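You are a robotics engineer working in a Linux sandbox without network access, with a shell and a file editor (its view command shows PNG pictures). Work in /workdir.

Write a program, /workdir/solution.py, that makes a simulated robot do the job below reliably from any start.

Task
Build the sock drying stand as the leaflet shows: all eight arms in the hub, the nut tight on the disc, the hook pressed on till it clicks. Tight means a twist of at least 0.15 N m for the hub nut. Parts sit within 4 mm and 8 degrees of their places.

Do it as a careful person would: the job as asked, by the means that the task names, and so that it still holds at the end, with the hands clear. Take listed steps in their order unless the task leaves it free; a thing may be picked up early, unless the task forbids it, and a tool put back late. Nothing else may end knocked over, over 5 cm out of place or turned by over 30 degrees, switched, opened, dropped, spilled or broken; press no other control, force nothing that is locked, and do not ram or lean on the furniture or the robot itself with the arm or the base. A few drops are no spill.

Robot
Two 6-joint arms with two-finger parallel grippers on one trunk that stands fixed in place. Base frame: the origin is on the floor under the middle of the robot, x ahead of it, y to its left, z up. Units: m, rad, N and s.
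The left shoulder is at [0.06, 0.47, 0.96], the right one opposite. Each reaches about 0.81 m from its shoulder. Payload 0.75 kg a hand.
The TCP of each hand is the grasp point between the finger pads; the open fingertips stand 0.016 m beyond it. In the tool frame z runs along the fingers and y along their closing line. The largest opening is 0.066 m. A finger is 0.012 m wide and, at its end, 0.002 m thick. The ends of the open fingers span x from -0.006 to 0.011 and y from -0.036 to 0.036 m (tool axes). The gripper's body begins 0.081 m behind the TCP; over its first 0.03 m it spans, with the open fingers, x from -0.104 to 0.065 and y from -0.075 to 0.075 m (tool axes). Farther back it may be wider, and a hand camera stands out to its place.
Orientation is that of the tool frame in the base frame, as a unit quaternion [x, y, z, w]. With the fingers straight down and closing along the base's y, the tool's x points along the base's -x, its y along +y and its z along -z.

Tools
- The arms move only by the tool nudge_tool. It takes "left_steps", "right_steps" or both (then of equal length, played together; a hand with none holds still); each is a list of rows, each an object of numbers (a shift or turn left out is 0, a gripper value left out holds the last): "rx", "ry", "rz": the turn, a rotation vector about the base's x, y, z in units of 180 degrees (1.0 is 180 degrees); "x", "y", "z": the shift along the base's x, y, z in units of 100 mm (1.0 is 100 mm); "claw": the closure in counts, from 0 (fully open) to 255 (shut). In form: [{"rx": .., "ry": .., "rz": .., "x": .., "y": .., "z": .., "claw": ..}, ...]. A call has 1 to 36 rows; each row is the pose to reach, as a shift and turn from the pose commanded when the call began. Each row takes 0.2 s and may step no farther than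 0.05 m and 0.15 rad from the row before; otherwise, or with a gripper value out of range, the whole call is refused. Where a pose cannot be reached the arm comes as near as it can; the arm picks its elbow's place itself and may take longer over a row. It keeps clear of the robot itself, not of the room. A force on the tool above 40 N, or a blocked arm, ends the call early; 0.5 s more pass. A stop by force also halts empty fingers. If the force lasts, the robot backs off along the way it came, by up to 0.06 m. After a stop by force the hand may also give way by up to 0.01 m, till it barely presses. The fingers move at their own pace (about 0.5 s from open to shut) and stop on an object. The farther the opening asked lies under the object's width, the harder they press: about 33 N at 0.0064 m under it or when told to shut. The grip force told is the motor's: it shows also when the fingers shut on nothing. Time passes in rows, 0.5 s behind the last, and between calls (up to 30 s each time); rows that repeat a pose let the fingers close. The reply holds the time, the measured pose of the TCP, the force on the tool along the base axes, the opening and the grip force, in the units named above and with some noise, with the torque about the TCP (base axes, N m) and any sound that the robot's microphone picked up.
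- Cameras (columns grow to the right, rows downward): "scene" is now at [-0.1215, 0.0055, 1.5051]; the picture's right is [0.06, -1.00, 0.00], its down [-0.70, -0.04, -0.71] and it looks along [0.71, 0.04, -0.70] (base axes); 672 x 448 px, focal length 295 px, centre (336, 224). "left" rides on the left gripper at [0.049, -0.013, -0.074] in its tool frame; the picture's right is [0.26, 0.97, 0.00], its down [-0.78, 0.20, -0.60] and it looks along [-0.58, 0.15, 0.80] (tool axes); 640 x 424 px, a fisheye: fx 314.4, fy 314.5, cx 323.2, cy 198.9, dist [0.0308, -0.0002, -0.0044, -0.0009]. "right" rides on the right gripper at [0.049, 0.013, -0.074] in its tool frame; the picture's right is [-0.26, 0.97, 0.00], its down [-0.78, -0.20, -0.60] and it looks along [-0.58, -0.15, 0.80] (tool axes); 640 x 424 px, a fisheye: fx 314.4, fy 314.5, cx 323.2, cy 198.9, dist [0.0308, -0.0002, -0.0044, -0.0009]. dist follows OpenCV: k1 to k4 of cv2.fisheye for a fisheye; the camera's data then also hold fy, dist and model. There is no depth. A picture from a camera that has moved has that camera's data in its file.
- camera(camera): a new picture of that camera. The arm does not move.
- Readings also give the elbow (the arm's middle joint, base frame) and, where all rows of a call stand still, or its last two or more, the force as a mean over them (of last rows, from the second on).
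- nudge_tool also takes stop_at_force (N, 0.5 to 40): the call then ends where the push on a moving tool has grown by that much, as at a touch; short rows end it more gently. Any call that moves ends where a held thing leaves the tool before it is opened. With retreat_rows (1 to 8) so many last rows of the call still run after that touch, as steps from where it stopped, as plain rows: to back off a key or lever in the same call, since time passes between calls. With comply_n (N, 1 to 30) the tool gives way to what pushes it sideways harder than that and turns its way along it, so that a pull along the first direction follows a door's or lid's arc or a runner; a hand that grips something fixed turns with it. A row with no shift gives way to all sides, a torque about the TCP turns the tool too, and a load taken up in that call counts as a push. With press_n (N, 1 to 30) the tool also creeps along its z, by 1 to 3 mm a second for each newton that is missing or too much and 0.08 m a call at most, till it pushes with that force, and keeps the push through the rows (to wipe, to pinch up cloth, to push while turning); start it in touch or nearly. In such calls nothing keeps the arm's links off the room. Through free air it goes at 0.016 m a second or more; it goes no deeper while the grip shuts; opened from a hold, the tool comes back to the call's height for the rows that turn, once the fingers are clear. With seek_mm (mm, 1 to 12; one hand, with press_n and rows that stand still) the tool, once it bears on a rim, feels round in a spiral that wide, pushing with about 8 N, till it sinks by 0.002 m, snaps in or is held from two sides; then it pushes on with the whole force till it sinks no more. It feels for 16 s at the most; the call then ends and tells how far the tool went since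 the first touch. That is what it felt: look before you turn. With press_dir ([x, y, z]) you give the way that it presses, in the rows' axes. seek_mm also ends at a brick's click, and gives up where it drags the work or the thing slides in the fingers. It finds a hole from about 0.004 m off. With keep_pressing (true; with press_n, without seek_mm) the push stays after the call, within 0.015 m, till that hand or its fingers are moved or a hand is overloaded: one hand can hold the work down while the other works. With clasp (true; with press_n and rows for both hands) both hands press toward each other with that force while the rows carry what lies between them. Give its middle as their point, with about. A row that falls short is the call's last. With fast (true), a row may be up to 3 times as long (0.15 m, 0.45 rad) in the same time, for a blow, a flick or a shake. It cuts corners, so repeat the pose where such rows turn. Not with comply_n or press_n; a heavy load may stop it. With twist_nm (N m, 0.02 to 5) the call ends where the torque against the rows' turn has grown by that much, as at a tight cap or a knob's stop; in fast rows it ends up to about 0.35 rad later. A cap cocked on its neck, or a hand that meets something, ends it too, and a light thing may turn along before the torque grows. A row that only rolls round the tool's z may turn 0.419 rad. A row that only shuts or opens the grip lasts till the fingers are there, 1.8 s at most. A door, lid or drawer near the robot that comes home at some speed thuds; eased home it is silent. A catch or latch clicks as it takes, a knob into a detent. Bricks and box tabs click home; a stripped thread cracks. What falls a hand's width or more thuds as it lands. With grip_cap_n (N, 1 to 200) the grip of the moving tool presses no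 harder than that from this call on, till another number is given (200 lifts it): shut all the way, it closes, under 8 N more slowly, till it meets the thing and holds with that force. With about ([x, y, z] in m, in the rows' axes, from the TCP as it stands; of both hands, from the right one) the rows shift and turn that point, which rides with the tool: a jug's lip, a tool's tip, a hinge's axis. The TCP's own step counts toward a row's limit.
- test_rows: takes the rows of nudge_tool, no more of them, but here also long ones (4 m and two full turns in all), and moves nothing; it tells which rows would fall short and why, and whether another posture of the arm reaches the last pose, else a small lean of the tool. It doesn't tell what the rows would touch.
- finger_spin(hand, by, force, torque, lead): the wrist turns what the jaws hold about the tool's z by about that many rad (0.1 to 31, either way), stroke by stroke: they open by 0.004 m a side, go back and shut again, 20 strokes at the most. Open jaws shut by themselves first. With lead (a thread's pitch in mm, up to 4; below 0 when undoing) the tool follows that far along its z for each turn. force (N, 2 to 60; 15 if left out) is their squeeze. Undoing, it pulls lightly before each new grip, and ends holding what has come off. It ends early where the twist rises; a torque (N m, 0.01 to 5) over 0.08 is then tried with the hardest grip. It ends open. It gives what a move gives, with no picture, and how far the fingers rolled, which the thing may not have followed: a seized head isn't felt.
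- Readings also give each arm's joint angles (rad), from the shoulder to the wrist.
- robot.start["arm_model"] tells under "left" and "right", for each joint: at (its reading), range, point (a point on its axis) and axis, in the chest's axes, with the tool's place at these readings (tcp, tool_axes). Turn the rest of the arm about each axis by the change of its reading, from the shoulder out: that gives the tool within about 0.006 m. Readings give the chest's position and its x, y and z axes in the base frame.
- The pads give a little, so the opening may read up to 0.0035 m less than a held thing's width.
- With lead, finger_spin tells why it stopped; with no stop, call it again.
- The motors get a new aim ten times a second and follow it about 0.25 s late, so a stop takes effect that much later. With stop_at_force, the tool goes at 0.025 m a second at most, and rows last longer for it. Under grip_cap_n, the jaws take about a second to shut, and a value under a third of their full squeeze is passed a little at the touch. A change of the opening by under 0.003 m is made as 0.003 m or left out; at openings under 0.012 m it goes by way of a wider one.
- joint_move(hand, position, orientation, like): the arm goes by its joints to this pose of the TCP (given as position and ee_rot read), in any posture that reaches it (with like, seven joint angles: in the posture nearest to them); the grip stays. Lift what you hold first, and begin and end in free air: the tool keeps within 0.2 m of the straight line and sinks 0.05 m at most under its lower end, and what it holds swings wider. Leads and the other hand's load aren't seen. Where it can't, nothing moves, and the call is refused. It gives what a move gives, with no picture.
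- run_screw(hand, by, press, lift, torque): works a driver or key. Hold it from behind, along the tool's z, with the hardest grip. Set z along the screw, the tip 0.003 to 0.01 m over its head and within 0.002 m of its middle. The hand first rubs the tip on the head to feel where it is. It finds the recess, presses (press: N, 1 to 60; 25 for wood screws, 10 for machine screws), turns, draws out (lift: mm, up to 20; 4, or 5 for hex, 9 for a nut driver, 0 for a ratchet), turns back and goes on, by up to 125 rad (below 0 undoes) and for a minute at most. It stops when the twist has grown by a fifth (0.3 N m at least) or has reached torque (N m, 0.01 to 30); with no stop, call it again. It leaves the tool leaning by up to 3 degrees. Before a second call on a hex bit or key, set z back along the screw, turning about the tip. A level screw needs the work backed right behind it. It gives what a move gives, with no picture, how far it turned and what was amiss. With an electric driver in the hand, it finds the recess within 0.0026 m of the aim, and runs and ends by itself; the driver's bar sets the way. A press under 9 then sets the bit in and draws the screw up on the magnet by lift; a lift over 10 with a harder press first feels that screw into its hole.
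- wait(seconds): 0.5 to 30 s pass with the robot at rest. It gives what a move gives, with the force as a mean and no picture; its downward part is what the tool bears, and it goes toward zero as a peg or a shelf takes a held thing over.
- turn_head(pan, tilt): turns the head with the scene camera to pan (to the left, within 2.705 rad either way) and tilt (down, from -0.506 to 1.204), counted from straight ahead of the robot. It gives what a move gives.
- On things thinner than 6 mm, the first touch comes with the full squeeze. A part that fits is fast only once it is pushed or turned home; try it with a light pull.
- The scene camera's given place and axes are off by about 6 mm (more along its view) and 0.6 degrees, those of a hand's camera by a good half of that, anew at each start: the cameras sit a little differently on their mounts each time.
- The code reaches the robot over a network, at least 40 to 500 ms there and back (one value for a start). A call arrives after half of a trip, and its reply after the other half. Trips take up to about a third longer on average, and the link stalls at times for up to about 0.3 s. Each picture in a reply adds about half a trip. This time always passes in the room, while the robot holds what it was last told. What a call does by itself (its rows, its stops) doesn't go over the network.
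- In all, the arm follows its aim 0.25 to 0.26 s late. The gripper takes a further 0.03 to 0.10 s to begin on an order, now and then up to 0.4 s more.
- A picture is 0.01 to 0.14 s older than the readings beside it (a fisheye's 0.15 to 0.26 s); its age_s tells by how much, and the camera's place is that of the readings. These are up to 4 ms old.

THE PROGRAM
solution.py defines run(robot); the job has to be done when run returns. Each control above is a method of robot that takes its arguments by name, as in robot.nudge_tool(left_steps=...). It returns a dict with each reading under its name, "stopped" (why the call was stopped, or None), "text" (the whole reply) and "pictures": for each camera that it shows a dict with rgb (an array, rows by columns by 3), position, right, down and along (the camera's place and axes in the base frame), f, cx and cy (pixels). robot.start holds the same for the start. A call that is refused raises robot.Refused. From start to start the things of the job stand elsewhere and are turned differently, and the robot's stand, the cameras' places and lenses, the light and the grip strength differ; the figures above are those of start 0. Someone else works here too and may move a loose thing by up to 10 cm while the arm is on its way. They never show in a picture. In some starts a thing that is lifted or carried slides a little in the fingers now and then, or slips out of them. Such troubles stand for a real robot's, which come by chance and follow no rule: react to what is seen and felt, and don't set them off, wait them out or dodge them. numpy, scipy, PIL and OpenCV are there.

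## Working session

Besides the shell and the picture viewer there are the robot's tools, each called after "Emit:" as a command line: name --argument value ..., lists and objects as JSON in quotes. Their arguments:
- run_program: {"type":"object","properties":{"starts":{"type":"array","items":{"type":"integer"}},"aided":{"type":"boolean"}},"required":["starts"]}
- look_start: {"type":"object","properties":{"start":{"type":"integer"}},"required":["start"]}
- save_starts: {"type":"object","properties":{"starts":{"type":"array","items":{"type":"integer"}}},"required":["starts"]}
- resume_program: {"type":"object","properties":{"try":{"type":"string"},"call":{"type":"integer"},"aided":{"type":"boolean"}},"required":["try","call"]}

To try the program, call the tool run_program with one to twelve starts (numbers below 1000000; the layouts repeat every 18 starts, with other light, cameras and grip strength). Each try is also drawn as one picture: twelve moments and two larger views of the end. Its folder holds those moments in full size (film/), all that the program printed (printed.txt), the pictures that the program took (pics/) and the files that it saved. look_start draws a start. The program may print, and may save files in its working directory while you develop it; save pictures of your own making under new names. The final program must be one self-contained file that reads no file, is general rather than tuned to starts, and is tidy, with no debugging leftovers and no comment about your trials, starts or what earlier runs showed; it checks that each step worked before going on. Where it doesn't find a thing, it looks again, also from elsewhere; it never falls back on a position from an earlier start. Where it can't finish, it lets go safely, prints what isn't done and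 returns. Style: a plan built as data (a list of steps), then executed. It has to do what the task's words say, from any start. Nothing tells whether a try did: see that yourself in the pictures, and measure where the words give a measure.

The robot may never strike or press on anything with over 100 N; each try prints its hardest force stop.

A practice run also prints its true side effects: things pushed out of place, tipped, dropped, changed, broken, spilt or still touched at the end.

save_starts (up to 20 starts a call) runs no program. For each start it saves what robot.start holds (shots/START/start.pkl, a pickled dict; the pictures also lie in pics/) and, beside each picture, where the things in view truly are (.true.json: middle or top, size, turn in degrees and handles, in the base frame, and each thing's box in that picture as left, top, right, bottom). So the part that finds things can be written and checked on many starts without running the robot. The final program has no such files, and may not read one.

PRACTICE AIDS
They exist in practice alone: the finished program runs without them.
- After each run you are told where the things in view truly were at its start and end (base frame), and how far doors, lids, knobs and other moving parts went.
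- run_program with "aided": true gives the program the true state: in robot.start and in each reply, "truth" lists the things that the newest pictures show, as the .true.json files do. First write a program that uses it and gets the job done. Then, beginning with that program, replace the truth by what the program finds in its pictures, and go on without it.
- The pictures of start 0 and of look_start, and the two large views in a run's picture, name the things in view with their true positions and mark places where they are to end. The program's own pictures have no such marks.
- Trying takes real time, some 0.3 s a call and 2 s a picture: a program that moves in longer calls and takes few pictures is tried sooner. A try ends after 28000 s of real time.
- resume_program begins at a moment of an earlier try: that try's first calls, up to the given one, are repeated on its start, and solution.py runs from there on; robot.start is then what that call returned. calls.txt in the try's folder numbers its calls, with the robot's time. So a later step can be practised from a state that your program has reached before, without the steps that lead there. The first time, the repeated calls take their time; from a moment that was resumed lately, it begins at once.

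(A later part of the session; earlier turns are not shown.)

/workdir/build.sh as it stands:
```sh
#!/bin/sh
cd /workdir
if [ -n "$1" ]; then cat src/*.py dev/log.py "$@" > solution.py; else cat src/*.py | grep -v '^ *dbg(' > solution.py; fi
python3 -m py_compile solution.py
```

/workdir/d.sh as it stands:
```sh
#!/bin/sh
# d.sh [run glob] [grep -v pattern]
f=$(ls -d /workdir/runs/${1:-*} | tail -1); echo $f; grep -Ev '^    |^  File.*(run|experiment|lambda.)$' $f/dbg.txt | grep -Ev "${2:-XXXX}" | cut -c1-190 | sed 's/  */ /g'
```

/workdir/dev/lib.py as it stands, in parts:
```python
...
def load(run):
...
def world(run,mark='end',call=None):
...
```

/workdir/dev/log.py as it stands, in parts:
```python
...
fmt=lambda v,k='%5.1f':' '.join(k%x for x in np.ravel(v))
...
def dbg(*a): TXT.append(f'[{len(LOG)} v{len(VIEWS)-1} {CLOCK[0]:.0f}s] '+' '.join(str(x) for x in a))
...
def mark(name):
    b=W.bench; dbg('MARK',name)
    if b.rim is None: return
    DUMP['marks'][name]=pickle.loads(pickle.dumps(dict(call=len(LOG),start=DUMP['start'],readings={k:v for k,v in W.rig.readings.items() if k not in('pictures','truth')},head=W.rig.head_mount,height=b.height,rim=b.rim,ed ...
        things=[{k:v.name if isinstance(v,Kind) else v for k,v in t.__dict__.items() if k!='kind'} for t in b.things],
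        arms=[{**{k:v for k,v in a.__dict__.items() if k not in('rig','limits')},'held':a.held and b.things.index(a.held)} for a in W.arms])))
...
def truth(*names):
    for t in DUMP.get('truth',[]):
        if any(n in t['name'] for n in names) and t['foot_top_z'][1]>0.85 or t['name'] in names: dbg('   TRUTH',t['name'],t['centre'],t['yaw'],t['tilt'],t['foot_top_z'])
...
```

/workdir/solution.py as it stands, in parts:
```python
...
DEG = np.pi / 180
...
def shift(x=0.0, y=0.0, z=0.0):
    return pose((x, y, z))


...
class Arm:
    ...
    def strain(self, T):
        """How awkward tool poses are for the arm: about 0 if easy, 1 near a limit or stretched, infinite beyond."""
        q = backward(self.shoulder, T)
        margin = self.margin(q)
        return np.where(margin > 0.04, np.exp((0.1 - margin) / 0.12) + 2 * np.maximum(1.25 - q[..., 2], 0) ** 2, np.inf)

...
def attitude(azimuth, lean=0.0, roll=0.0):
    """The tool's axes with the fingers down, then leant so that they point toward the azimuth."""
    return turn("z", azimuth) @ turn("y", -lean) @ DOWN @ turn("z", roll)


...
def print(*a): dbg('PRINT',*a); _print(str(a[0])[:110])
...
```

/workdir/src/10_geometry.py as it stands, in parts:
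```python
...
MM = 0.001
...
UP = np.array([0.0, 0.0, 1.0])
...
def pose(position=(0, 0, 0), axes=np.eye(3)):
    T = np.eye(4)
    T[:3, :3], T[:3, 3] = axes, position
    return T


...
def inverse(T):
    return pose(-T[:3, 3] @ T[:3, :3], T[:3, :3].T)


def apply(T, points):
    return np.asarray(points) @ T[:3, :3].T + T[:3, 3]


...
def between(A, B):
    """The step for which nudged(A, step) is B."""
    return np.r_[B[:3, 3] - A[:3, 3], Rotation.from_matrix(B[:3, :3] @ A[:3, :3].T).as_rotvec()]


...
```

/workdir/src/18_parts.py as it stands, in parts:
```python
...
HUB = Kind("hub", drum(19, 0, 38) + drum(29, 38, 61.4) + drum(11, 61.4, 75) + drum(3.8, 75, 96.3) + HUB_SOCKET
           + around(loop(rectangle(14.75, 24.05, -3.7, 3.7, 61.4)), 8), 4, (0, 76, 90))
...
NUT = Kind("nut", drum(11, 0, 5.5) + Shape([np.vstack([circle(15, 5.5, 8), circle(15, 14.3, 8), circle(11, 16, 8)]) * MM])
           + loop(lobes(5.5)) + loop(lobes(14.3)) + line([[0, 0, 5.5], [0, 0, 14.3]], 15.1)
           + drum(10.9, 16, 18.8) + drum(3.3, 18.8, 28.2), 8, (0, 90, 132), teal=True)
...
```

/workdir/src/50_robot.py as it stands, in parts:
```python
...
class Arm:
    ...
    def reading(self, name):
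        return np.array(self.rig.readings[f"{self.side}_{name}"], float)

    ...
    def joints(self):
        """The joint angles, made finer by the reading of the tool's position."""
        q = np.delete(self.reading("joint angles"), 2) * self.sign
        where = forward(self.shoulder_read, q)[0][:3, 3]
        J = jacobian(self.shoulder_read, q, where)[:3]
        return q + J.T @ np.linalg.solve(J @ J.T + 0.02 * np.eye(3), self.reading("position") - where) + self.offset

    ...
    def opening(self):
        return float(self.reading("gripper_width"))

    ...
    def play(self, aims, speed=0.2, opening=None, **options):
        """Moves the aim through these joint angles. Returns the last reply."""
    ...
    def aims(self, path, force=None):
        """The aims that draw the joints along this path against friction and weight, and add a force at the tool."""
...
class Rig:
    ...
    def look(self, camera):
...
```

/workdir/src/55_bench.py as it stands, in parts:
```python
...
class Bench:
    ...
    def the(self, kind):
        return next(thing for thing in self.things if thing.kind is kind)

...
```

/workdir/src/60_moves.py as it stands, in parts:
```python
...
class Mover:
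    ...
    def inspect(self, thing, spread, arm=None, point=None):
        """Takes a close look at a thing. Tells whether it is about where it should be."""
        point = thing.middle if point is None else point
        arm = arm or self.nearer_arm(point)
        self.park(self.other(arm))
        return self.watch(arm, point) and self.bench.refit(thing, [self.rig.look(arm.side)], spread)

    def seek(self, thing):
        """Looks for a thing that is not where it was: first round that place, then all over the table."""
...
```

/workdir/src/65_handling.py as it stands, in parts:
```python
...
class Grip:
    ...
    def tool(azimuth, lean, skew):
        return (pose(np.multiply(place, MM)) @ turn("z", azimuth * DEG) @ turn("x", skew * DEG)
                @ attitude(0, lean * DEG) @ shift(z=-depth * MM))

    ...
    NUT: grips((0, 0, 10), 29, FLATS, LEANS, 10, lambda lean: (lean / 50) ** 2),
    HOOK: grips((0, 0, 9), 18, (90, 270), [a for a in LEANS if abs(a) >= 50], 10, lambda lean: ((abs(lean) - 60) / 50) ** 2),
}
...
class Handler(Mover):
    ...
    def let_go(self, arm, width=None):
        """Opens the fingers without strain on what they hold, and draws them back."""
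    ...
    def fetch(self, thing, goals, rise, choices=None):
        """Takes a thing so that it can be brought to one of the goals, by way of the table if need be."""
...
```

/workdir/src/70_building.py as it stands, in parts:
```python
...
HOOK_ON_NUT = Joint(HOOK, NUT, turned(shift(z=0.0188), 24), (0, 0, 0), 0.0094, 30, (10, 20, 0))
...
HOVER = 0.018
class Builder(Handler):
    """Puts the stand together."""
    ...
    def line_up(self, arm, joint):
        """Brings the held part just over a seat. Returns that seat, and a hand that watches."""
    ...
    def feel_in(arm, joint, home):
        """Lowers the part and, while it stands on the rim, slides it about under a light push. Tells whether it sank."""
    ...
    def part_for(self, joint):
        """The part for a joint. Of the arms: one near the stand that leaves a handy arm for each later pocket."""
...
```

View /workdir/runs/025_start6/film.png

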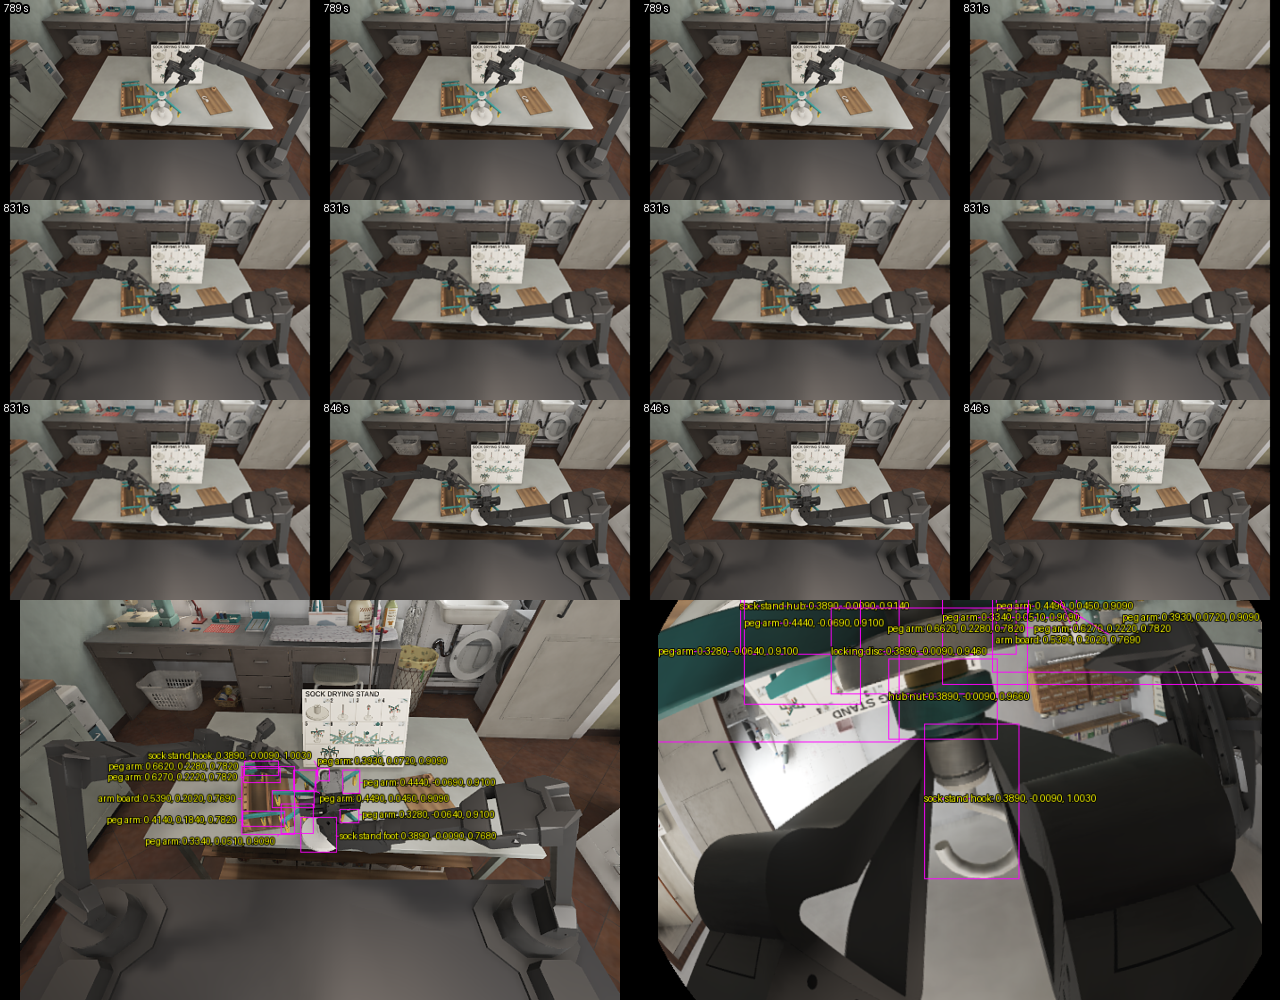

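```bash
cd /workdir && cat dev/sub.py && sed -i 's/HOOK: grips((0, 0, 9), 18/HOOK: grips((0, 0, 12.5), 18/' src/65_handling.py && cat > dev/e11.py <<'E'
def experiment(robot):
    w=Builder(robot); w.seek(w.bench.the(HUB)); joint=HOOK_ON_NUT; thing,base=w.part_for(joint),w.bench.the(NUT)
    w.inspect(base,[2*MM,2*MM,MM,0.005,0.005,0.3])
    arm=w.fetch(thing,[base.pose@s for s in joint.seats],joint.depth+HOVER,joint.grips)
    seat,helper=w.line_up(arm,joint); mark('lined')
    home=base.pose@seat@inverse(arm.hold); tip=pose(apply(arm.hold,joint.tip))
    def see(tag):
        dbg('EXP',tag,fmt(1e3*between(home@tip,arm.tool()@tip)),arm.reading('ft_force'),arm.opening())
    w.feel_in(arm,joint,home); w.rig.look(helper.side); truth('hook'); mark('on')
    q=arm.joints()
    for f in range(2,31,2):
        r=arm.play(arm.aims([q],-f*UP)); see(f)
        if 'click' in r['text'] or arm.reading('ft_force')[2]>33: break
    w.rig.look(helper.side); truth('hook'); w.let_go(arm); w.rig.look(helper.side); truth('hook','nut')
E
./build.sh dev/state.py dev/e11.py
```

```text
import re,glob
def find(part): return [f for f in sorted(glob.glob('/workdir/src/*.py')) if part in f][0]
def sub(part,old,new):
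    f=find(part); s=open(f).read(); assert s.count(old)==1,(s.count(old),old[:80]); open(f,'w').write(s.replace(old,new))
def put(part,name,new):
    """replace def/class `name` (with its decorators) by new text"""
    f=find(part); L=open(f).read().split('\n'); ks=[i for i,l in enumerate(L) if re.match(r'\s*(def|class) %s\b'%name,l)]; assert len(ks)==1,(name,ks)
    a=k=ks[0]; ind=len(L[k])-len(L[k].lstrip())
    while L[a-1].strip().startswith('@'): a-=1
    b=k+1
    while b<len(L) and (not L[b].strip() or len(L[b])-len(L[b].lstrip())>ind): b+=1
    while not L[b-1].strip(): b-=1
    if not new: b+=1 if ind else 2
    L[a:b]=new.strip('\n').split('\n') if new else []; open(f,'w').write('\n'.join(L))
```

Emit:
resume_program --try "023_start6" --call 508 --aided true

```text
start 6: the program ran to its end; ended at 852 s after 47 calls; force stops 0; side effects: none; picture: runs/026_start6/film.png
truly, at the start (base frame, m): sock stand foot middle [0.571, -0.045, 0.768], turned -135.0 degrees; square pole middle [0.638, -0.423, 0.821], turned -77.0 degrees; sock stand hub middle [0.615, -0.351, 0.794], turned -104.0 degrees; peg arm middle [0.417, 0.183, 0.782], turned -80.0 degrees; peg arm middle [0.452, 0.189, 0.782], turned -80.0 degrees; peg arm middle [0.488, 0.195, 0.782], turned -80.0 degrees; peg arm middle [0.523, 0.202, 0.782], turned -80.0 degrees; peg arm middle [0.559, 0.208, 0.782], turned -80.0 degrees; peg arm middle [0.594, 0.214, 0.782], turned -80.0 degrees; peg arm middle [0.63, 0.22, 0.782], turned -80.0 degrees; peg arm middle [0.665, 0.227, 0.782], turned -80.0 degrees; locking disc middle [0.468, -0.353, 0.751], turned 155.0 degrees; hub nut middle [0.369, -0.394, 0.752], turned -21.0 degrees; sock stand hook middle [0.54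, -0.337, 0.752], turned 108.0 degrees
truly, at the end (base frame, m): sock stand foot middle [0.389, -0.009, 0.768], turned -135.0 degrees; square pole middle [0.389, -0.009, 0.829], turned -45.0 degrees; sock stand hub middle [0.389, -0.009, 0.914], turned -135.0 degrees; peg arm middle [0.414, 0.184, 0.782], turned -80.0 degrees; peg arm middle [0.449, 0.045, 0.909], turned 42.0 degrees; peg arm middle [0.334, 0.051, 0.909], turned 132.0 degrees; peg arm middle [0.392, 0.072, 0.909], turned 87.0 degrees; peg arm middle [0.329, -0.064, 0.91], turned -138.0 degrees; peg arm middle [0.444, -0.069, 0.91], turned -48.0 degrees; peg arm middle [0.627, 0.222, 0.782], turned -80.0 degrees; peg arm middle [0.662, 0.228, 0.782], turned -80.0 degrees; locking disc middle [0.39, -0.009, 0.946], turned -98.0 degrees; hub nut middle [0.389, -0.009, 0.966], turned 136.0 degrees; sock stand hook middle [0.389, -0.009, 1.001], turned -175.0 degrees; arm board middle [0.539, 0.202, 0.769], turned -80.0 degrees; hub board middle [0.539, -0.399, 0.752], turned -77.0 degrees
```

```bash
cd /workdir && ./d.sh | tail -34
```

```text
[8 v3 805s] grasp hook right lean 80 x up -0.98 skew 0 cost 0.2
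[8 v3 805s] travel right [0, 2, 9, 1] 0.27 0.91 1.01 -0.02 1.54 -0.03 room 30 22
[10 v4 810s] refit hook m 0.56 s 73 -0.1 -0.2 -0.0 2.8 -3.3 -9.4 
[14 v4 813s] settled 2 -0.6 0.7 -0.2 -4.6 2.8 -0.5 | trim -1 -11 -3 -2 -4 3
[18 v4 817s] settled 1 0.5 0.3 -1.3 -4.2 -0.6 -1.6 | trim 1 -6 1 2 -3 1
[19 v4 818s] shut 0.0169 33.2 -0.2 -0.1 1.3 4.8 -1.2 1.8
[20 v4 820s] travel right [0, 3, 10, 1] 0.61 0.44 1.68 1.66 1.08 -2.10 room 15 18
[21 v4 827s] travel left [0, 1] -0.48 0.53 1.57 -1.49 1.27 0.94 room 30 27
[24 v6 832s] refit hook m 0.38 s 57 -0.1 -0.3 0.9 -9.3 -1.8 -0.2 
[24 v6 832s] refit nut m 0.48 s 76 0.4 -0.4 -1.6 2.4 3.3 1.3 
[26 v6 834s] settled 0 0.9 -0.7 -0.1 -1.7 -8.2 -3.2 | trim -1 -2 2 -1 -5 -7
[28 v8 834s] refit hook m 0.38 s 62 -0.0 -0.2 -0.0 -4.1 -1.5 -0.7 
[28 v8 834s] refit nut m 0.40 s 72 -0.0 -0.3 -0.3 -0.0 0.4 0.2 
[31 v8 838s] settled 3 -0.0 -0.0 0.1 -3.5 3.4 10.6 | trim -1 -3 -3 -2 -2 -0
[31 v8 838s] MARK lined
[32 v8 838s] feel 0.9 0.4 -1.6 2.9 -5.2 -2.2 [0.3 1.2 3.4]
[33 v8 839s] feel 2.1 -0.4 -7.1 -7.4 -2.1 -21.3 [ 7.7 4.2 -4. ]
[34 v9 839s] TRUTH sock stand hook [0.39, -0.008, 1.003] -176.0 1 [0.972, 1.034]
[34 v9 839s] MARK on
[35 v9 840s] EXP 2 2.3 -0.6 1.8 -4.6 -7.6 -34.7 [5.6 3.9 0.6] 0.0169
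[36 v9 841s] EXP 4 1.9 -0.7 1.6 -7.4 -11.2 -31.6 [-1.7 -0.8 2.9] 0.0169
[37 v9 843s] EXP 6 1.9 0.2 1.2 -11.0 -10.8 -24.3 [-5.1 -3.2 11. ] 0.0169
[38 v9 844s] EXP 8 0.5 -1.4 1.1 -17.6 -12.7 -23.3 [ 3.8 3.3 11.2] 0.0169
[39 v9 845s] TEXT ['heard: snap']
[39 v9 845s] EXP 10 0.4 -1.1 0.2 -18.7 -16.9 -22.5 [ 0.5 0.8 20. ] 0.0169
[40 v9 846s] EXP 12 0.3 -1.1 0.1 -18.8 -16.7 -22.3 [-2.3 -1.2 23.9] 0.0169
[41 v9 847s] EXP 14 0.2 -1.4 -1.5 -23.9 -20.6 -20.9 [-1.3 0.8 27.8] 0.0169
[42 v9 848s] EXP 16 0.0 -1.5 -1.8 -25.2 -21.5 -19.7 [-4. -1.6 31.2] 0.0169
[43 v9 849s] EXP 18 0.1 -1.6 -2.0 -25.7 -23.9 -19.0 [-2.4 -0.9 34.7] 0.0169
[44 v10 849s] TRUTH sock stand hook [0.387, -0.009, 1.001] -175.0 1 [0.97, 1.032]
[47 v11 852s] TRUTH hub nut [0.389, -0.009, 0.966] 136.0 0 [0.951, 0.98]
[47 v11 852s] TRUTH sock stand hook [0.389, -0.009, 1.001] -175.0 0 [0.97, 1.032]
[47 v11 852s] MARK end
[47 v11 852s] cpu 7.578197975 wall 113.1546630859375
```

```bash
cd /workdir; cat src/35_fitting.py src/40_search.py
```

```text
# ---------------------------------------------------------------- fitting shapes to pictures

FAINT = 0.016


def outline(edges, eye):
    """Where the edge samples lie for an eye at this place."""
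    centre, direction, radius = edges[:, :3], edges[:, 3:6], edges[:, 6:]
    sight = np.cross(direction, np.cross(eye - centre, direction))
    sine = np.minimum(np.abs(radius) / (np.linalg.norm(sight, axis=1, keepdims=True) + 1e-9), 1)
    return centre + radius * np.sqrt(1 - sine ** 2) * np.cross(direction, unit(sight)) + abs(radius) * sine * unit(sight)


class Probe:
    """The edges that one view shows near the edges of a shape, up to reach pixels to either side."""

    def __init__(self, shape, T, view, screens, reach, stride=1):
        eye = view.pose[:3, 3]
        own_eye = apply(inverse(T), eye)
        local = outline(shape.edges[::stride], own_eye)
        points, direction = apply(T, local), shape.edges[::stride, 3:6] @ T[:3, :3].T
        seen = view.shows(view.project(points)) & (np.abs(np.sum(unit(points - eye) * direction, 1)) < 0.97)
        seen[seen] = ~shape.blocks(local[seen], own_eye, -0.15 * MM)
        seen[seen] = ~hidden(points[seen], eye, view.screens + list(screens))
        self.samples, self.points, self.count = stride * np.flatnonzero(seen), points[seen], seen.sum()
        if not self.count:
            return
        self.pixels = view.project(self.points)
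        by_shift = (view.project(self.points[:, None] + 1e-5 * np.eye(3)) - self.pixels[:, None]) * 1e5
        along = np.einsum("ni,nij->nj", direction[seen], by_shift)
        self.weight = np.minimum(np.linalg.norm(along, axis=1) * 2 * MM / 5, 1)
        self.normal = unit(along)[:, ::-1] * [1, -1]
        across = np.einsum("nij,nj->ni", by_shift, self.normal)
        self.by_step = np.c_[across, np.cross(self.points - T[:3, 3], across)]
        self.roughness = 0.5 * MM * np.linalg.norm(across, axis=1)
        self.sight = unit(self.points.mean(0) - eye)

        offsets = np.arange(-reach - 1, reach + 2)
        track = self.pixels[:, None] + offsets[:, None] * self.normal[:, None]
        x, y = view.slopes_at(track)
        nx, ny = self.normal.T[..., None, None].astype(np.float32)
        rise, skew = np.sqrt(((x * nx + y * ny) ** 2).mean(2)), ((y * nx - x * ny) ** 2).mean(2)
        before, here, after = rise[:, :-2], rise[:, 1:-1], rise[:, 2:]
        power = np.maximum(here ** 2 - 4 * skew[:, 1:-1], 0) * ((here > before) & (here >= after))
        self.strength = power / (power + FAINT ** 2) * (0.7 + 0.3 * np.tanh(here / (6 * FAINT)))
        bend = np.minimum(before + after - 2 * here, -1e-6)
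        self.place = offsets[1:-1] + np.clip((before - after) / (2 * bend), -0.5, 0.5)
        self.reach = reach

    def match(self, step, blur):
        """For the shape moved by this step: how well each sample lies on an edge, and how far that is."""
        miss = self.place - (self.by_step @ step)[:, None]
        pull = self.strength * np.exp(-0.5 * (miss / blur) ** 2)
        return pull.max(1), (pull * miss).sum(1) / (pull.sum(1) + 1e-9)

    def rate(self, steps, blur):
        """The same, roughly, for many steps at once."""
        nearness = np.exp(-0.5 * (np.arange(-3 * blur, 3 * blur + 1) / blur) ** 2)
        spread = np.minimum(cv2.filter2D(self.strength, -1, nearness[None], borderType=cv2.BORDER_CONSTANT), 0.9)
        column = np.clip(np.rint(self.by_step @ steps.T).astype(int) + self.reach + 1, 0, 2 * self.reach + 2)
        return self.weight @ np.take_along_axis(np.pad(spread, ((0, 0), (1, 1))), column, 1)


@dataclasses.dataclass
class Fit:
    pose: np.ndarray
    quality: float = 0.0
    support: float = 0.0
    covariance: np.ndarray = None
    strays: np.ndarray = None

    @property
    def merit(self):
        """The share of its edges that were found, marked down where they are few."""
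        return self.quality * self.support / (self.support + 8)


def refine(shape, T, views, screens, expected, stiffness, rounds):
    """Draws a shape onto the nearest edges.

    Each camera may stray a little from its place, and more along its sight, as apparent size tells little."""
    strays = np.zeros((len(views), 6))
    for blurs in rounds:
        probes = [Probe(shape, nudged(T, own), view, screens, int(3 * blurs[0] + 2))
                  for view, own in zip(views, strays)]
        step, moves = np.zeros(6), np.zeros_like(strays)
        for blur in blurs:
            normal, pull = stiffness.copy(), stiffness @ (between(T, expected) - step)
            support, total, own_terms = 0.0, 1e-9, []
            for k, probe in enumerate(probes):
                if not probe.count:
                    continue
                hold, miss = probe.match(step + moves[k], blur)
                weight = probe.weight * hold / (hold + 0.25) / (blur ** 2 + probe.roughness ** 2)
                H, g = weight * probe.by_step.T @ probe.by_step, weight * probe.by_step.T @ miss
                growth = np.abs(probe.by_step[:, :3] @ probe.sight)
                lengthwise = probe.sight * min(0.4 * (weight @ growth) / (weight @ growth ** 2 + 1e-9), 0.008)
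                tether = np.linalg.inv(views[k].stray ** 2 * np.eye(3) + np.outer(lengthwise, lengthwise))
                loose = np.linalg.inv(H[:3, :3] + tether)
                own_pull = g[:3] - tether @ (strays[k] + moves[k])[:3]
                normal += H - H[:, :3] @ loose @ H[:3]
                pull += g - H[:, :3] @ loose @ own_pull
                own_terms.append((k, loose @ own_pull, loose @ H[:3]))
                support, total = support + probe.weight @ hold, total + probe.weight.sum()
            change = np.linalg.solve(normal, pull)
            step += change
            for k, free, tied in own_terms:
                moves[k, :3] += free - tied @ change
        T, strays = nudged(T, step), strays + moves
    sideways = [np.cross(probe.sight, np.cross(own[:3], probe.sight)) if probe.count else np.zeros(3)
                for probe, own in zip(probes, strays)]
    return Fit(T, support / total, support, np.linalg.inv(normal), np.array(sideways))


def ranked(shape, poses, views, screens=()):
    """The poses, those first at which the views show the most edges near the shape's."""
    def rating(T):
        probes = [Probe(shape, T, view, screens, 6, stride=3) for view in views]
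        return sum(probe.weight @ (probe.match(np.zeros(6), 2)[0] - 0.15) for probe in probes if probe.count)

    return sorted(poses, key=rating, reverse=True)


def fit(shape, T, spread, views, screens=(), frame=None, tries=4):
    """The pose near T at which the shape's edges best match the views.

    spread tells how far it may shift and turn along the axes of the frame; without one, about its middle."""
    frame = pose(apply(T, shape.ball[0])) if frame is None else frame
    axes = frame[:3, :3]
    factor = np.block([[axes, cross_matrices(frame[:3, 3] - T[:3, 3]) @ axes], [0 * axes, axes]]) * spread
    stiffness = np.linalg.inv(factor @ factor.T)
    draws = np.random.default_rng(0).normal(size=(1500, 6))
    steps, rating, moves = draws @ factor.T, np.zeros(len(draws)), []
    for view in views:
        first = Probe(shape, T, view, screens, 1, stride=3)
        if first.count > 5:
            moves.append(first.by_step[::max(1, first.count // 12)] @ steps.T)
            size = np.sqrt(np.mean(moves[-1] ** 2))
            probe = Probe(shape, T, view, screens, int(min(3 * size + 3, 60)), stride=3)
            rating += probe.rate(steps, int(np.clip(size / 4, 2, 4)))
    if not moves:
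        return Fit(T)
    moves, starts = np.vstack(moves), [T]
    for _ in range(tries - 1):
        best = rating.argmax()
        if rating[best] > 0:
            starts.append(nudged(T, steps[best]))
            rating[np.mean((moves - moves[:, [best]]) ** 2, 0) < 3.0 ** 2] = 0
    rough = [refine(shape, start, views, screens, T, stiffness, [(3, 3, 2, 2), (2, 1.4, 1, 1)])
             for start in starts]
    best = max(rough, key=lambda f: f.support * f.quality - 0.2 * between(T, f.pose) @ stiffness @ between(T, f.pose))
    return refine(shape, best.pose, views, screens, T, stiffness, [(1.6, 1.3, 1, 0.8, 0.8, 0.8)])


# ---------------------------------------------------------------- searching the table

CELL, LAYER = 3 * MM, 6 * MM
WORK_AREA = np.array([[0.15, -0.72], [0.93, 0.66]])
PAIRS = np.triu_indices(3)


def screened(view, screens, step=8):
    """Which pixels show nothing of the table, since they lie outside the lens or on one of the screens."""
    rows, columns = view.rgb.shape[:2]
    pixels = np.stack(np.meshgrid(np.arange(columns // step), np.arange(rows // step)), -1) * step + (step - 1) / 2
    far = apply(view.pose, 2 * view.rays(pixels)).reshape(-1, 3)
    blind = hidden(far, view.pose[:3, 3], screens, 3 * MM).reshape(pixels.shape[:2]) | ~view.shows(pixels)
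    return cv2.resize(blind.astype(np.float32), (columns, rows)) > 0.2


def edge_directions(view):
    """A picture at half size of which directions in space the edges allow, and of where it shows the room."""
    x, y = (1e-4 * slope.astype(np.float32) for slope in view.slopes)
    xx, xy, yy = (cv2.GaussianBlur((a * b).mean(2), (0, 0), 1.3)[::2, ::2] for a, b in ((x, x), (x, y), (y, y)))
    clear = ~screened(view, view.screens)[::2, ::2]
    strength = clear * np.hypot(xx - yy, 2 * xy) / (xx + yy + FAINT ** 2)
    angle = np.arctan2(2 * xy, xx - yy) / 2
    pixels = 2.0 * np.stack(np.meshgrid(*map(np.arange, xx.shape[::-1])), -1)
    ray = view.rays(pixels) @ view.pose[:3, :3].T
    across = unit(view.rays(pixels + np.stack([np.cos(angle), np.sin(angle)], -1)) @ view.pose[:3, :3].T - ray)
    along = np.cross(ray, across)
    i, j = PAIRS
    tensor = strength[..., None] * (along[..., i] * along[..., j] - across[..., i] * across[..., j])
    return tensor[..., :3].astype(np.float32), np.dstack([tensor[..., 3:], clear]).astype(np.float32)


def template(shape, count=70):
    """Some of the edge samples that are seen from above: points and directions."""
    samples = []
    for eye in circle(0.2, 0.33, 5) + shape.ball[0]:
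        points = outline(shape.edges, eye)
        samples.append(np.c_[points, shape.edges[:, 3:6]][~shape.blocks(points, eye, -0.15 * MM)])
    samples = np.vstack(samples)
    return np.random.default_rng(0).permutation(samples[samples[:, 2] < 0.16])[:count]


class Relief:
    """The edges that the views agree on, in level layers over an area."""

    def __init__(self, views, area=WORK_AREA):
        self.views, self.origin = views, area[0]
        self.size = np.ceil((area[1] - area[0]) / CELL / 4).astype(int) * 4
        self.pictures = [edge_directions(view) for view in views]
        self.layers, self.explained = {}, np.zeros((0, 3))

    def overlays(self, z):
        """For each view: the pixel of each cell at this height, and how well the view resolves it."""
        x, y = ((np.arange(-1, n // 4 + 1) * 4 + 1.5) * CELL + start for n, start in zip(self.size, self.origin))
        points = np.stack(np.broadcast_arrays(x[:, None], y, z), -1)
        for view in self.views:
            distance = np.linalg.norm(points - view.pose[:3, 3], axis=2)
            coarse = np.dstack([view.project(points), np.minimum(0.3 / distance, 1) ** 2]).astype(np.float32)
            fine = cv2.resize(coarse, None, fx=4, fy=4)[4:-4, 4:-4]
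            yield fine[..., :2].copy(), fine[..., 2:]

    def layer(self, number):
        if number not in self.layers:
            total = 0
            for halves, (pixels, weight) in zip(self.pictures, self.overlays(number * LAYER)):
                total += weight * np.dstack([cv2.remap(half, pixels / 2, None, cv2.INTER_LINEAR) for half in halves])
            self.layers[number] = total[..., :6] / (total[..., 6:] + 0.08)
            self.erase(number, self.explained)
        return self.layers[number]

    def erase(self, number, points):
        marks = np.zeros(self.size + 2, np.uint8)
        cells = (points[np.abs(points[:, 2] - number * LAYER) < 2.5 * LAYER, :2] - self.origin) / CELL
        marks[tuple(np.clip(np.rint(cells).astype(int) + 1, 0, self.size + 1).T)] = 1
        self.layers[number][cv2.dilate(marks[1:-1, 1:-1], np.ones((5, 5), np.uint8)) > 0] *= 0.2

    def explain(self, shape, T):
        """Takes out the edges of a thing that has been found."""
        points = apply(T, shape.edges[:, :3])
        self.explained = np.vstack([self.explained, points])
        for number in self.layers:
            self.erase(number, points)

    def rate(self, samples, T):
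        """How well a template at this pose, shifted to each cell, matches the edges."""
        rating = np.zeros(self.size, np.float32)
        cells = np.rint(apply(T, samples[:, :3]) / [CELL, CELL, LAYER]).astype(int)
        for (i, j, k), direction in zip(cells, samples[:, 3:] @ T[:3, :3].T):
            form = (np.outer(direction, direction) * (2 - np.eye(3)))[PAIRS].astype(np.float32)
            here, there = (tuple(slice(max(0, s * d), max(0, n + s * d)) for d, n in zip((i, j), self.size))
                           for s in (-1, 1))
            rating[here] += self.layer(int(k))[there] @ form
        return rating / len(samples)

    def guesses(self, kind, rest, heights, places=3, each=3):
        """Likely poses of a thing that rests this way at one of these heights: a few at each of a few places."""
        period = 2 * np.pi / (max(kind.sides, 1) if rest[2, 2] > 0.99 else 1)
        turns = int(period * min(kind.shape.ball[1], 0.1) / (6 * MM)) + 2 if kind.sides else 1
        samples, peaks, groups = template(kind.shape.at(rest)), [], []
        for z, yaw in itertools.product(heights, np.arange(turns) * period / turns):
            rating = self.rate(samples, shift(z=z) @ turn("z", yaw))
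            for _ in range(places):
                _, best, _, cell = cv2.minMaxLoc(rating)
                peaks.append((best, self.origin + CELL * np.array(cell[::-1]), z, yaw))
                cv2.circle(rating, cell, 8, -1, -1)
        for _, where, z, yaw in sorted(peaks, key=lambda peak: -peak[0]):
            if len(groups) < places and all(np.linalg.norm(where - centre) >= 0.024 for centre, _ in groups):
                groups.append((where, []))
            for centre, yaws in groups:
                apart = all(abs(wrapped(yaw - other, period)) > period / 5 for other in yaws)
                if np.linalg.norm(where - centre) < 0.024 and len(yaws) < each and apart:
                    yaws.append(yaw)
                    yield shift(*where, z) @ turn("z", yaw) @ rest

    def table_top(self, z, spot):
        """The outline of the table, by the colour that it has around this spot."""
        votes, total = np.zeros(self.size), np.zeros(self.size)
        cells = np.stack(np.meshgrid(*map(np.arange, self.size), indexing="ij"), -1) * CELL + self.origin
        ring = np.abs(np.linalg.norm(cells - spot[:2], axis=2) - 0.13) < 0.04
        for view, (pixels, weight) in zip(self.views, self.overlays(z)):
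            colour = np.log(cv2.remap(cv2.blur(view.rgb, (3, 3)), pixels, None, cv2.INTER_LINEAR) + 10.0)
            seen = cv2.remap(1 - screened(view, view.screens).astype(np.uint8), pixels, None, cv2.INTER_NEAREST) > 0
            if (seen & ring).sum() > 0.3 * ring.sum():
                change = colour - np.median(colour[seen & ring], 0)
                votes += weight[..., 0] * seen * (change.std(2) < 0.07) * (change.mean(2) > -0.45)
                total += weight[..., 0] * seen
        bare = cv2.morphologyEx((votes > 0.6 * total).astype(np.uint8), cv2.MORPH_OPEN, np.ones((7, 7), np.uint8))
        patches = cv2.connectedComponents(bare)[1]
        points = cells[patches == np.bincount(patches[bare > 0]).argmax()]
        return points[ConvexHull(points).vertices]


def best_views(views, point, count=7):
    """The nearest views that show this point."""
    showing = [view for view in views if view.shows(view.project(point), 15)
               and not hidden(point[None], view.pose[:3, 3], view.screens)[0]]
    return sorted(showing, key=lambda view: np.linalg.norm(view.pose[:3, 3] - point))[:count]


def is_teal(rgb):
    red, green, blue = np.moveaxis(rgb, -1, 0).astype(float)
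    return (green > 1.25 * red + 5) & (blue > 1.1 * red)


def teal_share(kind, T, views, screens):
    """How much of the thing's first solid looks teal."""
    hull = kind.shape.hulls[0]
    mixes = np.random.default_rng(0).dirichlet(np.full(len(hull), 3 / len(hull)), 40)
    points, marks = apply(T, mixes @ hull), [np.zeros(1)]
    for view in views:
        pixels = view.project(points)
        seen = view.shows(pixels) & ~hidden(points, view.pose[:3, 3], view.screens + list(screens))
        marks.append(is_teal(view.rgb[tuple(np.rint(pixels[seen]).astype(int).T[::-1])]))
    return np.concatenate(marks).mean()


def fallen_arm_guesses(relief, height, others):
    """Likely poses of an arm that lies anyhow: along the longest teal streak that the other things do not explain."""
    steps = [np.arange(0, extent, 4 * MM) for extent in (*relief.size * CELL, 0.23)]
    points = np.stack(np.meshgrid(*steps), -1).reshape(-1, 3) + [*relief.origin, height + 3 * MM]
    known = [(shape, T, 0) for shape, T in others if shape in (PEG_ARM.shape, NUT.shape)]
    votes = np.zeros(len(points))
    for view in relief.views:
        marks = np.where(is_teal(view.rgb), 1, -0.7) * ~screened(view, view.screens) * ~screened(view, known, 2)
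        pixels = view.project(points)
        seen = view.shows(pixels)
        votes[seen] += marks[tuple(np.rint(pixels[seen]).astype(int).T[::-1])]
    points = points[votes > max(1.5, 0.6 * votes.max())]
    if len(points) < 25:
        return []
    streaks = [points[(np.linalg.norm(np.cross(points - a, unit(b - a)), axis=1) < 8 * MM)
                      & (np.linalg.norm(points - (a + b) / 2, axis=1) < 0.08 * (np.linalg.norm(b - a) > 0.02))]
               for a, b in np.random.default_rng(0).choice(points, (300, 2))]
    streak = max(streaks + [points[:3]], key=len)
    middle = streak.mean(0)
    axes = np.linalg.svd(streak - middle, full_matrices=False)[2].T
    poses = [pose(middle, axes * np.linalg.det(axes)) @ turn("z", end) @ turn("x", roll * DEG) @ shift(-along * MM, 0, -7 * MM)
             for end in (0, np.pi) for roll in range(0, 360, 15) for along in range(36, 85, 8)]
    poses = [T for T in poses if apply(T, PEG_ARM.shape.corners)[:, 2].min() > height - 0.01]
    return ranked(PEG_ARM.shape, poses, best_views(relief.views, middle, 4), [(*body, 0) for body in others])[:8]


def search(kind, relief, heights, others):
    """The best fit of a thing that rests somewhere in the relief, clear of the other things."""
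    screens = [(shape, T, -0.5 * MM) for shape, T in others]
    middle, radius = kind.shape.ball
    lean = min(0.1, 0.1 * (0.04 / radius) ** 2)
    spread = [3 * MM] * 3 + [lean, lean, 5 * MM / radius if kind.sides else 0.001]
    best, guesses = Fit(None), itertools.chain(*(relief.guesses(kind, rest, heights) for rest in kind.rests))
    if kind is PEG_ARM:
        spread, guesses = [4 * MM] * 3 + [0.1] * 3, fallen_arm_guesses(relief, heights[0], others)
    for T in guesses:
        if clearance([(kind.shape, T)], others, 0) < -7 * MM:
            continue
        views = best_views(relief.views, apply(T, middle))
        found = fit(kind.shape, T, spread, views, screens, tries=3)
        if found.merit > best.merit and (teal_share(kind, found.pose, views, screens) > 0.5) == kind.teal:
            best = found
    return best
```

```bash
cd /workdir && sed -n 1,85p src/10_geometry.py; grep -n "^def \|^class \|    def " src/15_shapes.py src/20_pictures.py
```

```text
"""Builds the sock drying stand: pole, hub, eight arms, disc, nut and hook.

The arms first calibrate themselves from their own pictures. Parts are found by matching the edges of
their models to the pictures, each fit is steered by eye, and each step is checked before the next.
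"""
import dataclasses
import functools
import itertools

import cv2
import numpy as np
from scipy import sparse
from scipy.optimize import linear_sum_assignment
from scipy.sparse.csgraph import connected_components, shortest_path
from scipy.spatial import ConvexHull
from scipy.spatial.transform import Rotation

MM = 0.001
DEG = np.pi / 180
UP = np.array([0.0, 0.0, 1.0])


class Failure(Exception):
    """Something did not work out; the step may be tried again."""


class Stopped(Failure):
    """The robot ended a move early."""


# ---------------------------------------------------------------- poses (4 x 4 matrices)

def unit(v):
    v = np.asarray(v, float)
    return v / (np.linalg.norm(v, axis=-1, keepdims=True) + 1e-12)


def pose(position=(0, 0, 0), axes=np.eye(3)):
    T = np.eye(4)
    T[:3, :3], T[:3, 3] = axes, position
    return T


def shift(x=0.0, y=0.0, z=0.0):
    return pose((x, y, z))


def turn(axis, angle):
    i, j = {"x": (1, 2), "y": (2, 0), "z": (0, 1)}[axis]
    T = np.eye(4)
    T[i, i] = T[j, j] = np.cos(angle)
    T[j, i] = np.sin(angle)
    T[i, j] = -T[j, i]
    return T


def inverse(T):
    return pose(-T[:3, 3] @ T[:3, :3], T[:3, :3].T)


def apply(T, points):
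    return np.asarray(points) @ T[:3, :3].T + T[:3, 3]


def nudged(T, step):
    """The pose shifted by step[:3] and turned about its own origin by step[3:], both in the outer axes."""
    return pose(T[:3, 3] + step[:3], Rotation.from_rotvec(step[3:]).as_matrix() @ T[:3, :3])


def between(A, B):
    """The step for which nudged(A, step) is B."""
    return np.r_[B[:3, 3] - A[:3, 3], Rotation.from_matrix(B[:3, :3] @ A[:3, :3].T).as_rotvec()]


def heading(v):
    return np.arctan2(v[1], v[0])


def wrapped(angle, period=2 * np.pi):
    return (angle + period / 2) % period - period / 2


def angle_between(a, b):
    return np.arccos(np.clip(unit(a) @ unit(b), -1, 1))

src/15_shapes.py:3:class Shape:
src/15_shapes.py:9:    def __init__(self, hulls=(), edges=np.zeros((0, 7))):
src/15_shapes.py:12:    def __add__(self, other):
src/15_shapes.py:15:    def at(self, T):
src/15_shapes.py:20:    def faces(self):
src/15_shapes.py:25:    def corners(self):
src/15_shapes.py:29:    def ball(self):
src/15_shapes.py:34:    def cloud(self):
src/15_shapes.py:39:    def distance(self, points):
src/15_shapes.py:44:    def blocks(self, points, eye, margin):
src/15_shapes.py:54:def joined(shapes):
src/15_shapes.py:58:def line(points, radius=0.0, spacing=2.03):
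src/15_shapes.py:72:def loop(points):
src/15_shapes.py:76:def circle(radius, z, corners=96):
src/15_shapes.py:81:def rectangle(x0, x1, y0, y1, z):
src/15_shapes.py:85:def prism(bottom, top):
src/15_shapes.py:90:def block(x0, x1, y0, y1, z0, z1):
src/15_shapes.py:94:def drum(radius, z0, z1):
src/15_shapes.py:99:def wire(points, radius):
src/15_shapes.py:105:def hidden(points, eye, screens, margin=0.0):
src/15_shapes.py:119:def clearance(bodies, others, enough=0.03):
src/15_shapes.py:134:def footprint_gap(shape, T, points):
src/15_shapes.py:150:def hand_bodies(tool, opening):
src/20_pictures.py:3:class View:
src/20_pictures.py:6:    def __init__(self, camera, picture):
src/20_pictures.py:19:    def rays(self, pixels):
src/20_pictures.py:30:    def project(self, points):
src/20_pictures.py:41:    def shows(self, pixels, margin=5):
src/20_pictures.py:49:    def slopes(self):
src/20_pictures.py:55:    def slopes_at(self, pixels):
```

```bash
cd /workdir && sed -n '/^def experiment/,$p' runs/023_start6/solution.py; cat dev/layouts.py | head -50; cat > /tmp/a.py <<'E'
exec(open('/workdir/dev/lib.py').read())
w=world('025','on'); a=w.arms[0]
hs=[]
for s in range(18):
    t=json.load(open(glob.glob(f'/workdir/shots/{s}/pics/*scene.true.json')[0]))
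    t=t if isinstance(t,list) else t.get('things',t)
    hs.append([x['foot_top_z'][0] for x in t if 'foot' in x['name']][0])
print(hs, w.bench.height, w.bench.the(NUT).pose[2,3]-w.bench.height)
for h in (min(hs),max(hs)):
  for d in (0.48,0.5,0.525,0.54):
    out=[]
    for so in (0,0.03,0.045):
        c=[a.strain(pose(a.shoulder[:3,3]*[1,1,0]+[d*.7,-d*.714,h+0.23])@attitude(-0.795,l*DEG)@shift(z=-0.01-so)) for l in range(0,30,2)]
        out.append(2*int(np.argmax(np.isfinite(c))))
    print(h,d,out)
E
python3 /tmp/a.py
```

```text
def experiment(robot):
    w=Builder(robot); nut=w.bench.the(NUT); arm=w.arms[1]; T0=arm.tool(); ROLL=np.eye(6)[5]
    def see(tag): dbg('EXP',tag,fmt(1e3*between(T0,arm.tool())[:3]),'q6 %.3f lag %.0f'%(arm.joints()[5],1e3*(arm.aim-arm.joints())[5]),'%.2f'%(arm.reading('wrist_torque')@arm.tool()[:3,2]),arm.opening())
    arm.grip(0,grip_cap_n=200); a=arm.aim
    for k in range(2): arm.hop(arm.aim+np.pi/2*ROLL); see('big')
    arm.grip(0.04); arm.hop(a); see('back'); arm.grip(0); mark('near'); n=0
    for k in range(36):
        arm.hop(arm.aim+0.07*ROLL); see('')
        n+=(arm.aim-arm.joints())[5]>0.03
        if n>4: break
    w.rig.look(arm.side); truth('nut','hub','disc'); arm.hop(arm.aim-ROLL*(arm.aim-arm.joints())); w.let_go(arm); w.rig.look(arm.side); truth('nut','hub','disc')
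    nut.pose=shift(z=-0.0077)@nut.pose; w.inspect(nut,[2*MM,2*MM,MM,0.01,0.01,0.3]); nut.fitted=True; mark('nut')
exec(open('/workdir/dev/lib.py').read())
NAMES={'sock stand foot':FOOT,'square pole':POLE,'sock stand hub':HUB,'peg arm':PEG_ARM,'locking disc':DISC,'hub nut':NUT,'sock stand hook':HOOK,'arm board':RACK,'hub board':BOARD,'sock stand leaflet':LEAFLET}
def true_things(n):
    out=[]
    for f in sorted(glob.glob(f'/workdir/shots/{n}/pics/*.true.json'))[::-1]:
        for t in json.load(open(f))['things']:
            if not any(t['name']==o['name'] and t['centre']==o['centre'] for o in out): out.append(t)
    return out
def layout(n,cls=None):
    class R: start=pickle.load(open(f'/workdir/shots/{n}/start.pkl','rb')); Refused=KeyError
    w=(cls or Builder)(R); b=w.bench; T=true_things(n)
    for t in T:
        k=NAMES.get(t['name'])
        if not k: continue
        th=next(x for x in b.things if x.kind is k and x.pose is None); R_=turn('z',t['yaw']*DEG)
        if k in (RACK,BOARD,LEAFLET): th.pose=tp(t)
        else: th.pose=pose(t['centre'])@R_@turn('x',t['tilt']*DEG if t['tilt']>30 else 0)@pose(-k.shape.ball[0])
    b.height=b.the(FOOT).pose[2,3]
    if b.the(BOARD).pose is None and b.the(POLE).pose is not None: b.the(BOARD).pose=b.the(POLE).pose@inverse(CUP)
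    if b.the(RACK).pose is None: b.the(RACK).pose=[x for x in b.things if x.kind is PEG_ARM][0].pose@inverse(RACK_SLOTS[0])
    f=f'/tmp/rim{n}.npy'
    if not os.path.exists(f):
        v=View('scene',R.start['pictures']['scene'])
        for a in w.arms: v.screens+=[(s,U,0.004) for s,U in a.bodies()]
        try: np.save(f,Relief([v]).table_top(b.height,b.the(FOOT).middle))
        except Exception as e: print(n,e); np.save(f,np.array([[.3,-.7],[.3,.6],[.9,.6],[.9,-.7]]))
    rim=np.load(f); b.rim=ConvexHull(rim).equations; b.rimpts=rim
    return w
def topdown(w,extra=(),s=330):
    im=np.full((int(0.95*s),int(1.3*s),3),255,np.uint8); P=lambda p:np.c_[(0.65-np.array(p)[...,1].ravel())*s,(0.95-np.array(p)[...,0].ravel())*s].astype(np.int32)
    cv2.polylines(im,[P(w.bench.rimpts)],True,(0,0,0))
    for sh,T in w.bench.bodies(): cv2.polylines(im,[cv2.convexHull(P(apply(T,sh.corners)))],True,(0,0,255))
    for sh,T in extra: cv2.polylines(im,[cv2.convexHull(P(apply(T,sh.corners)))],True,(255,0,0))
    for a in w.arms: cv2.circle(im,tuple(P(a.shoulder[:3,3])[0].tolist()),int(0.55*s),(0,180,0))
    return im
[0.744, 0.744, 0.75, 0.737, 0.737, 0.751, 0.738, 0.741, 0.737, 0.736, 0.75, 0.739, 0.74, 0.739, 0.75, 0.744, 0.741, 0.747] 0.7352017179481577 0.2140482855501017
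0.736 0.48 [0, 0, 0]
0.736 0.5 [0, 0, 0]
0.736 0.525 [0, 0, 0]
0.736 0.54 [0, 0, 0]
0.751 0.48 [0, 0, 0]
0.751 0.5 [0, 0, 0]
0.751 0.525 [0, 0, 0]
0.751 0.54 [0, 0, 2]
```

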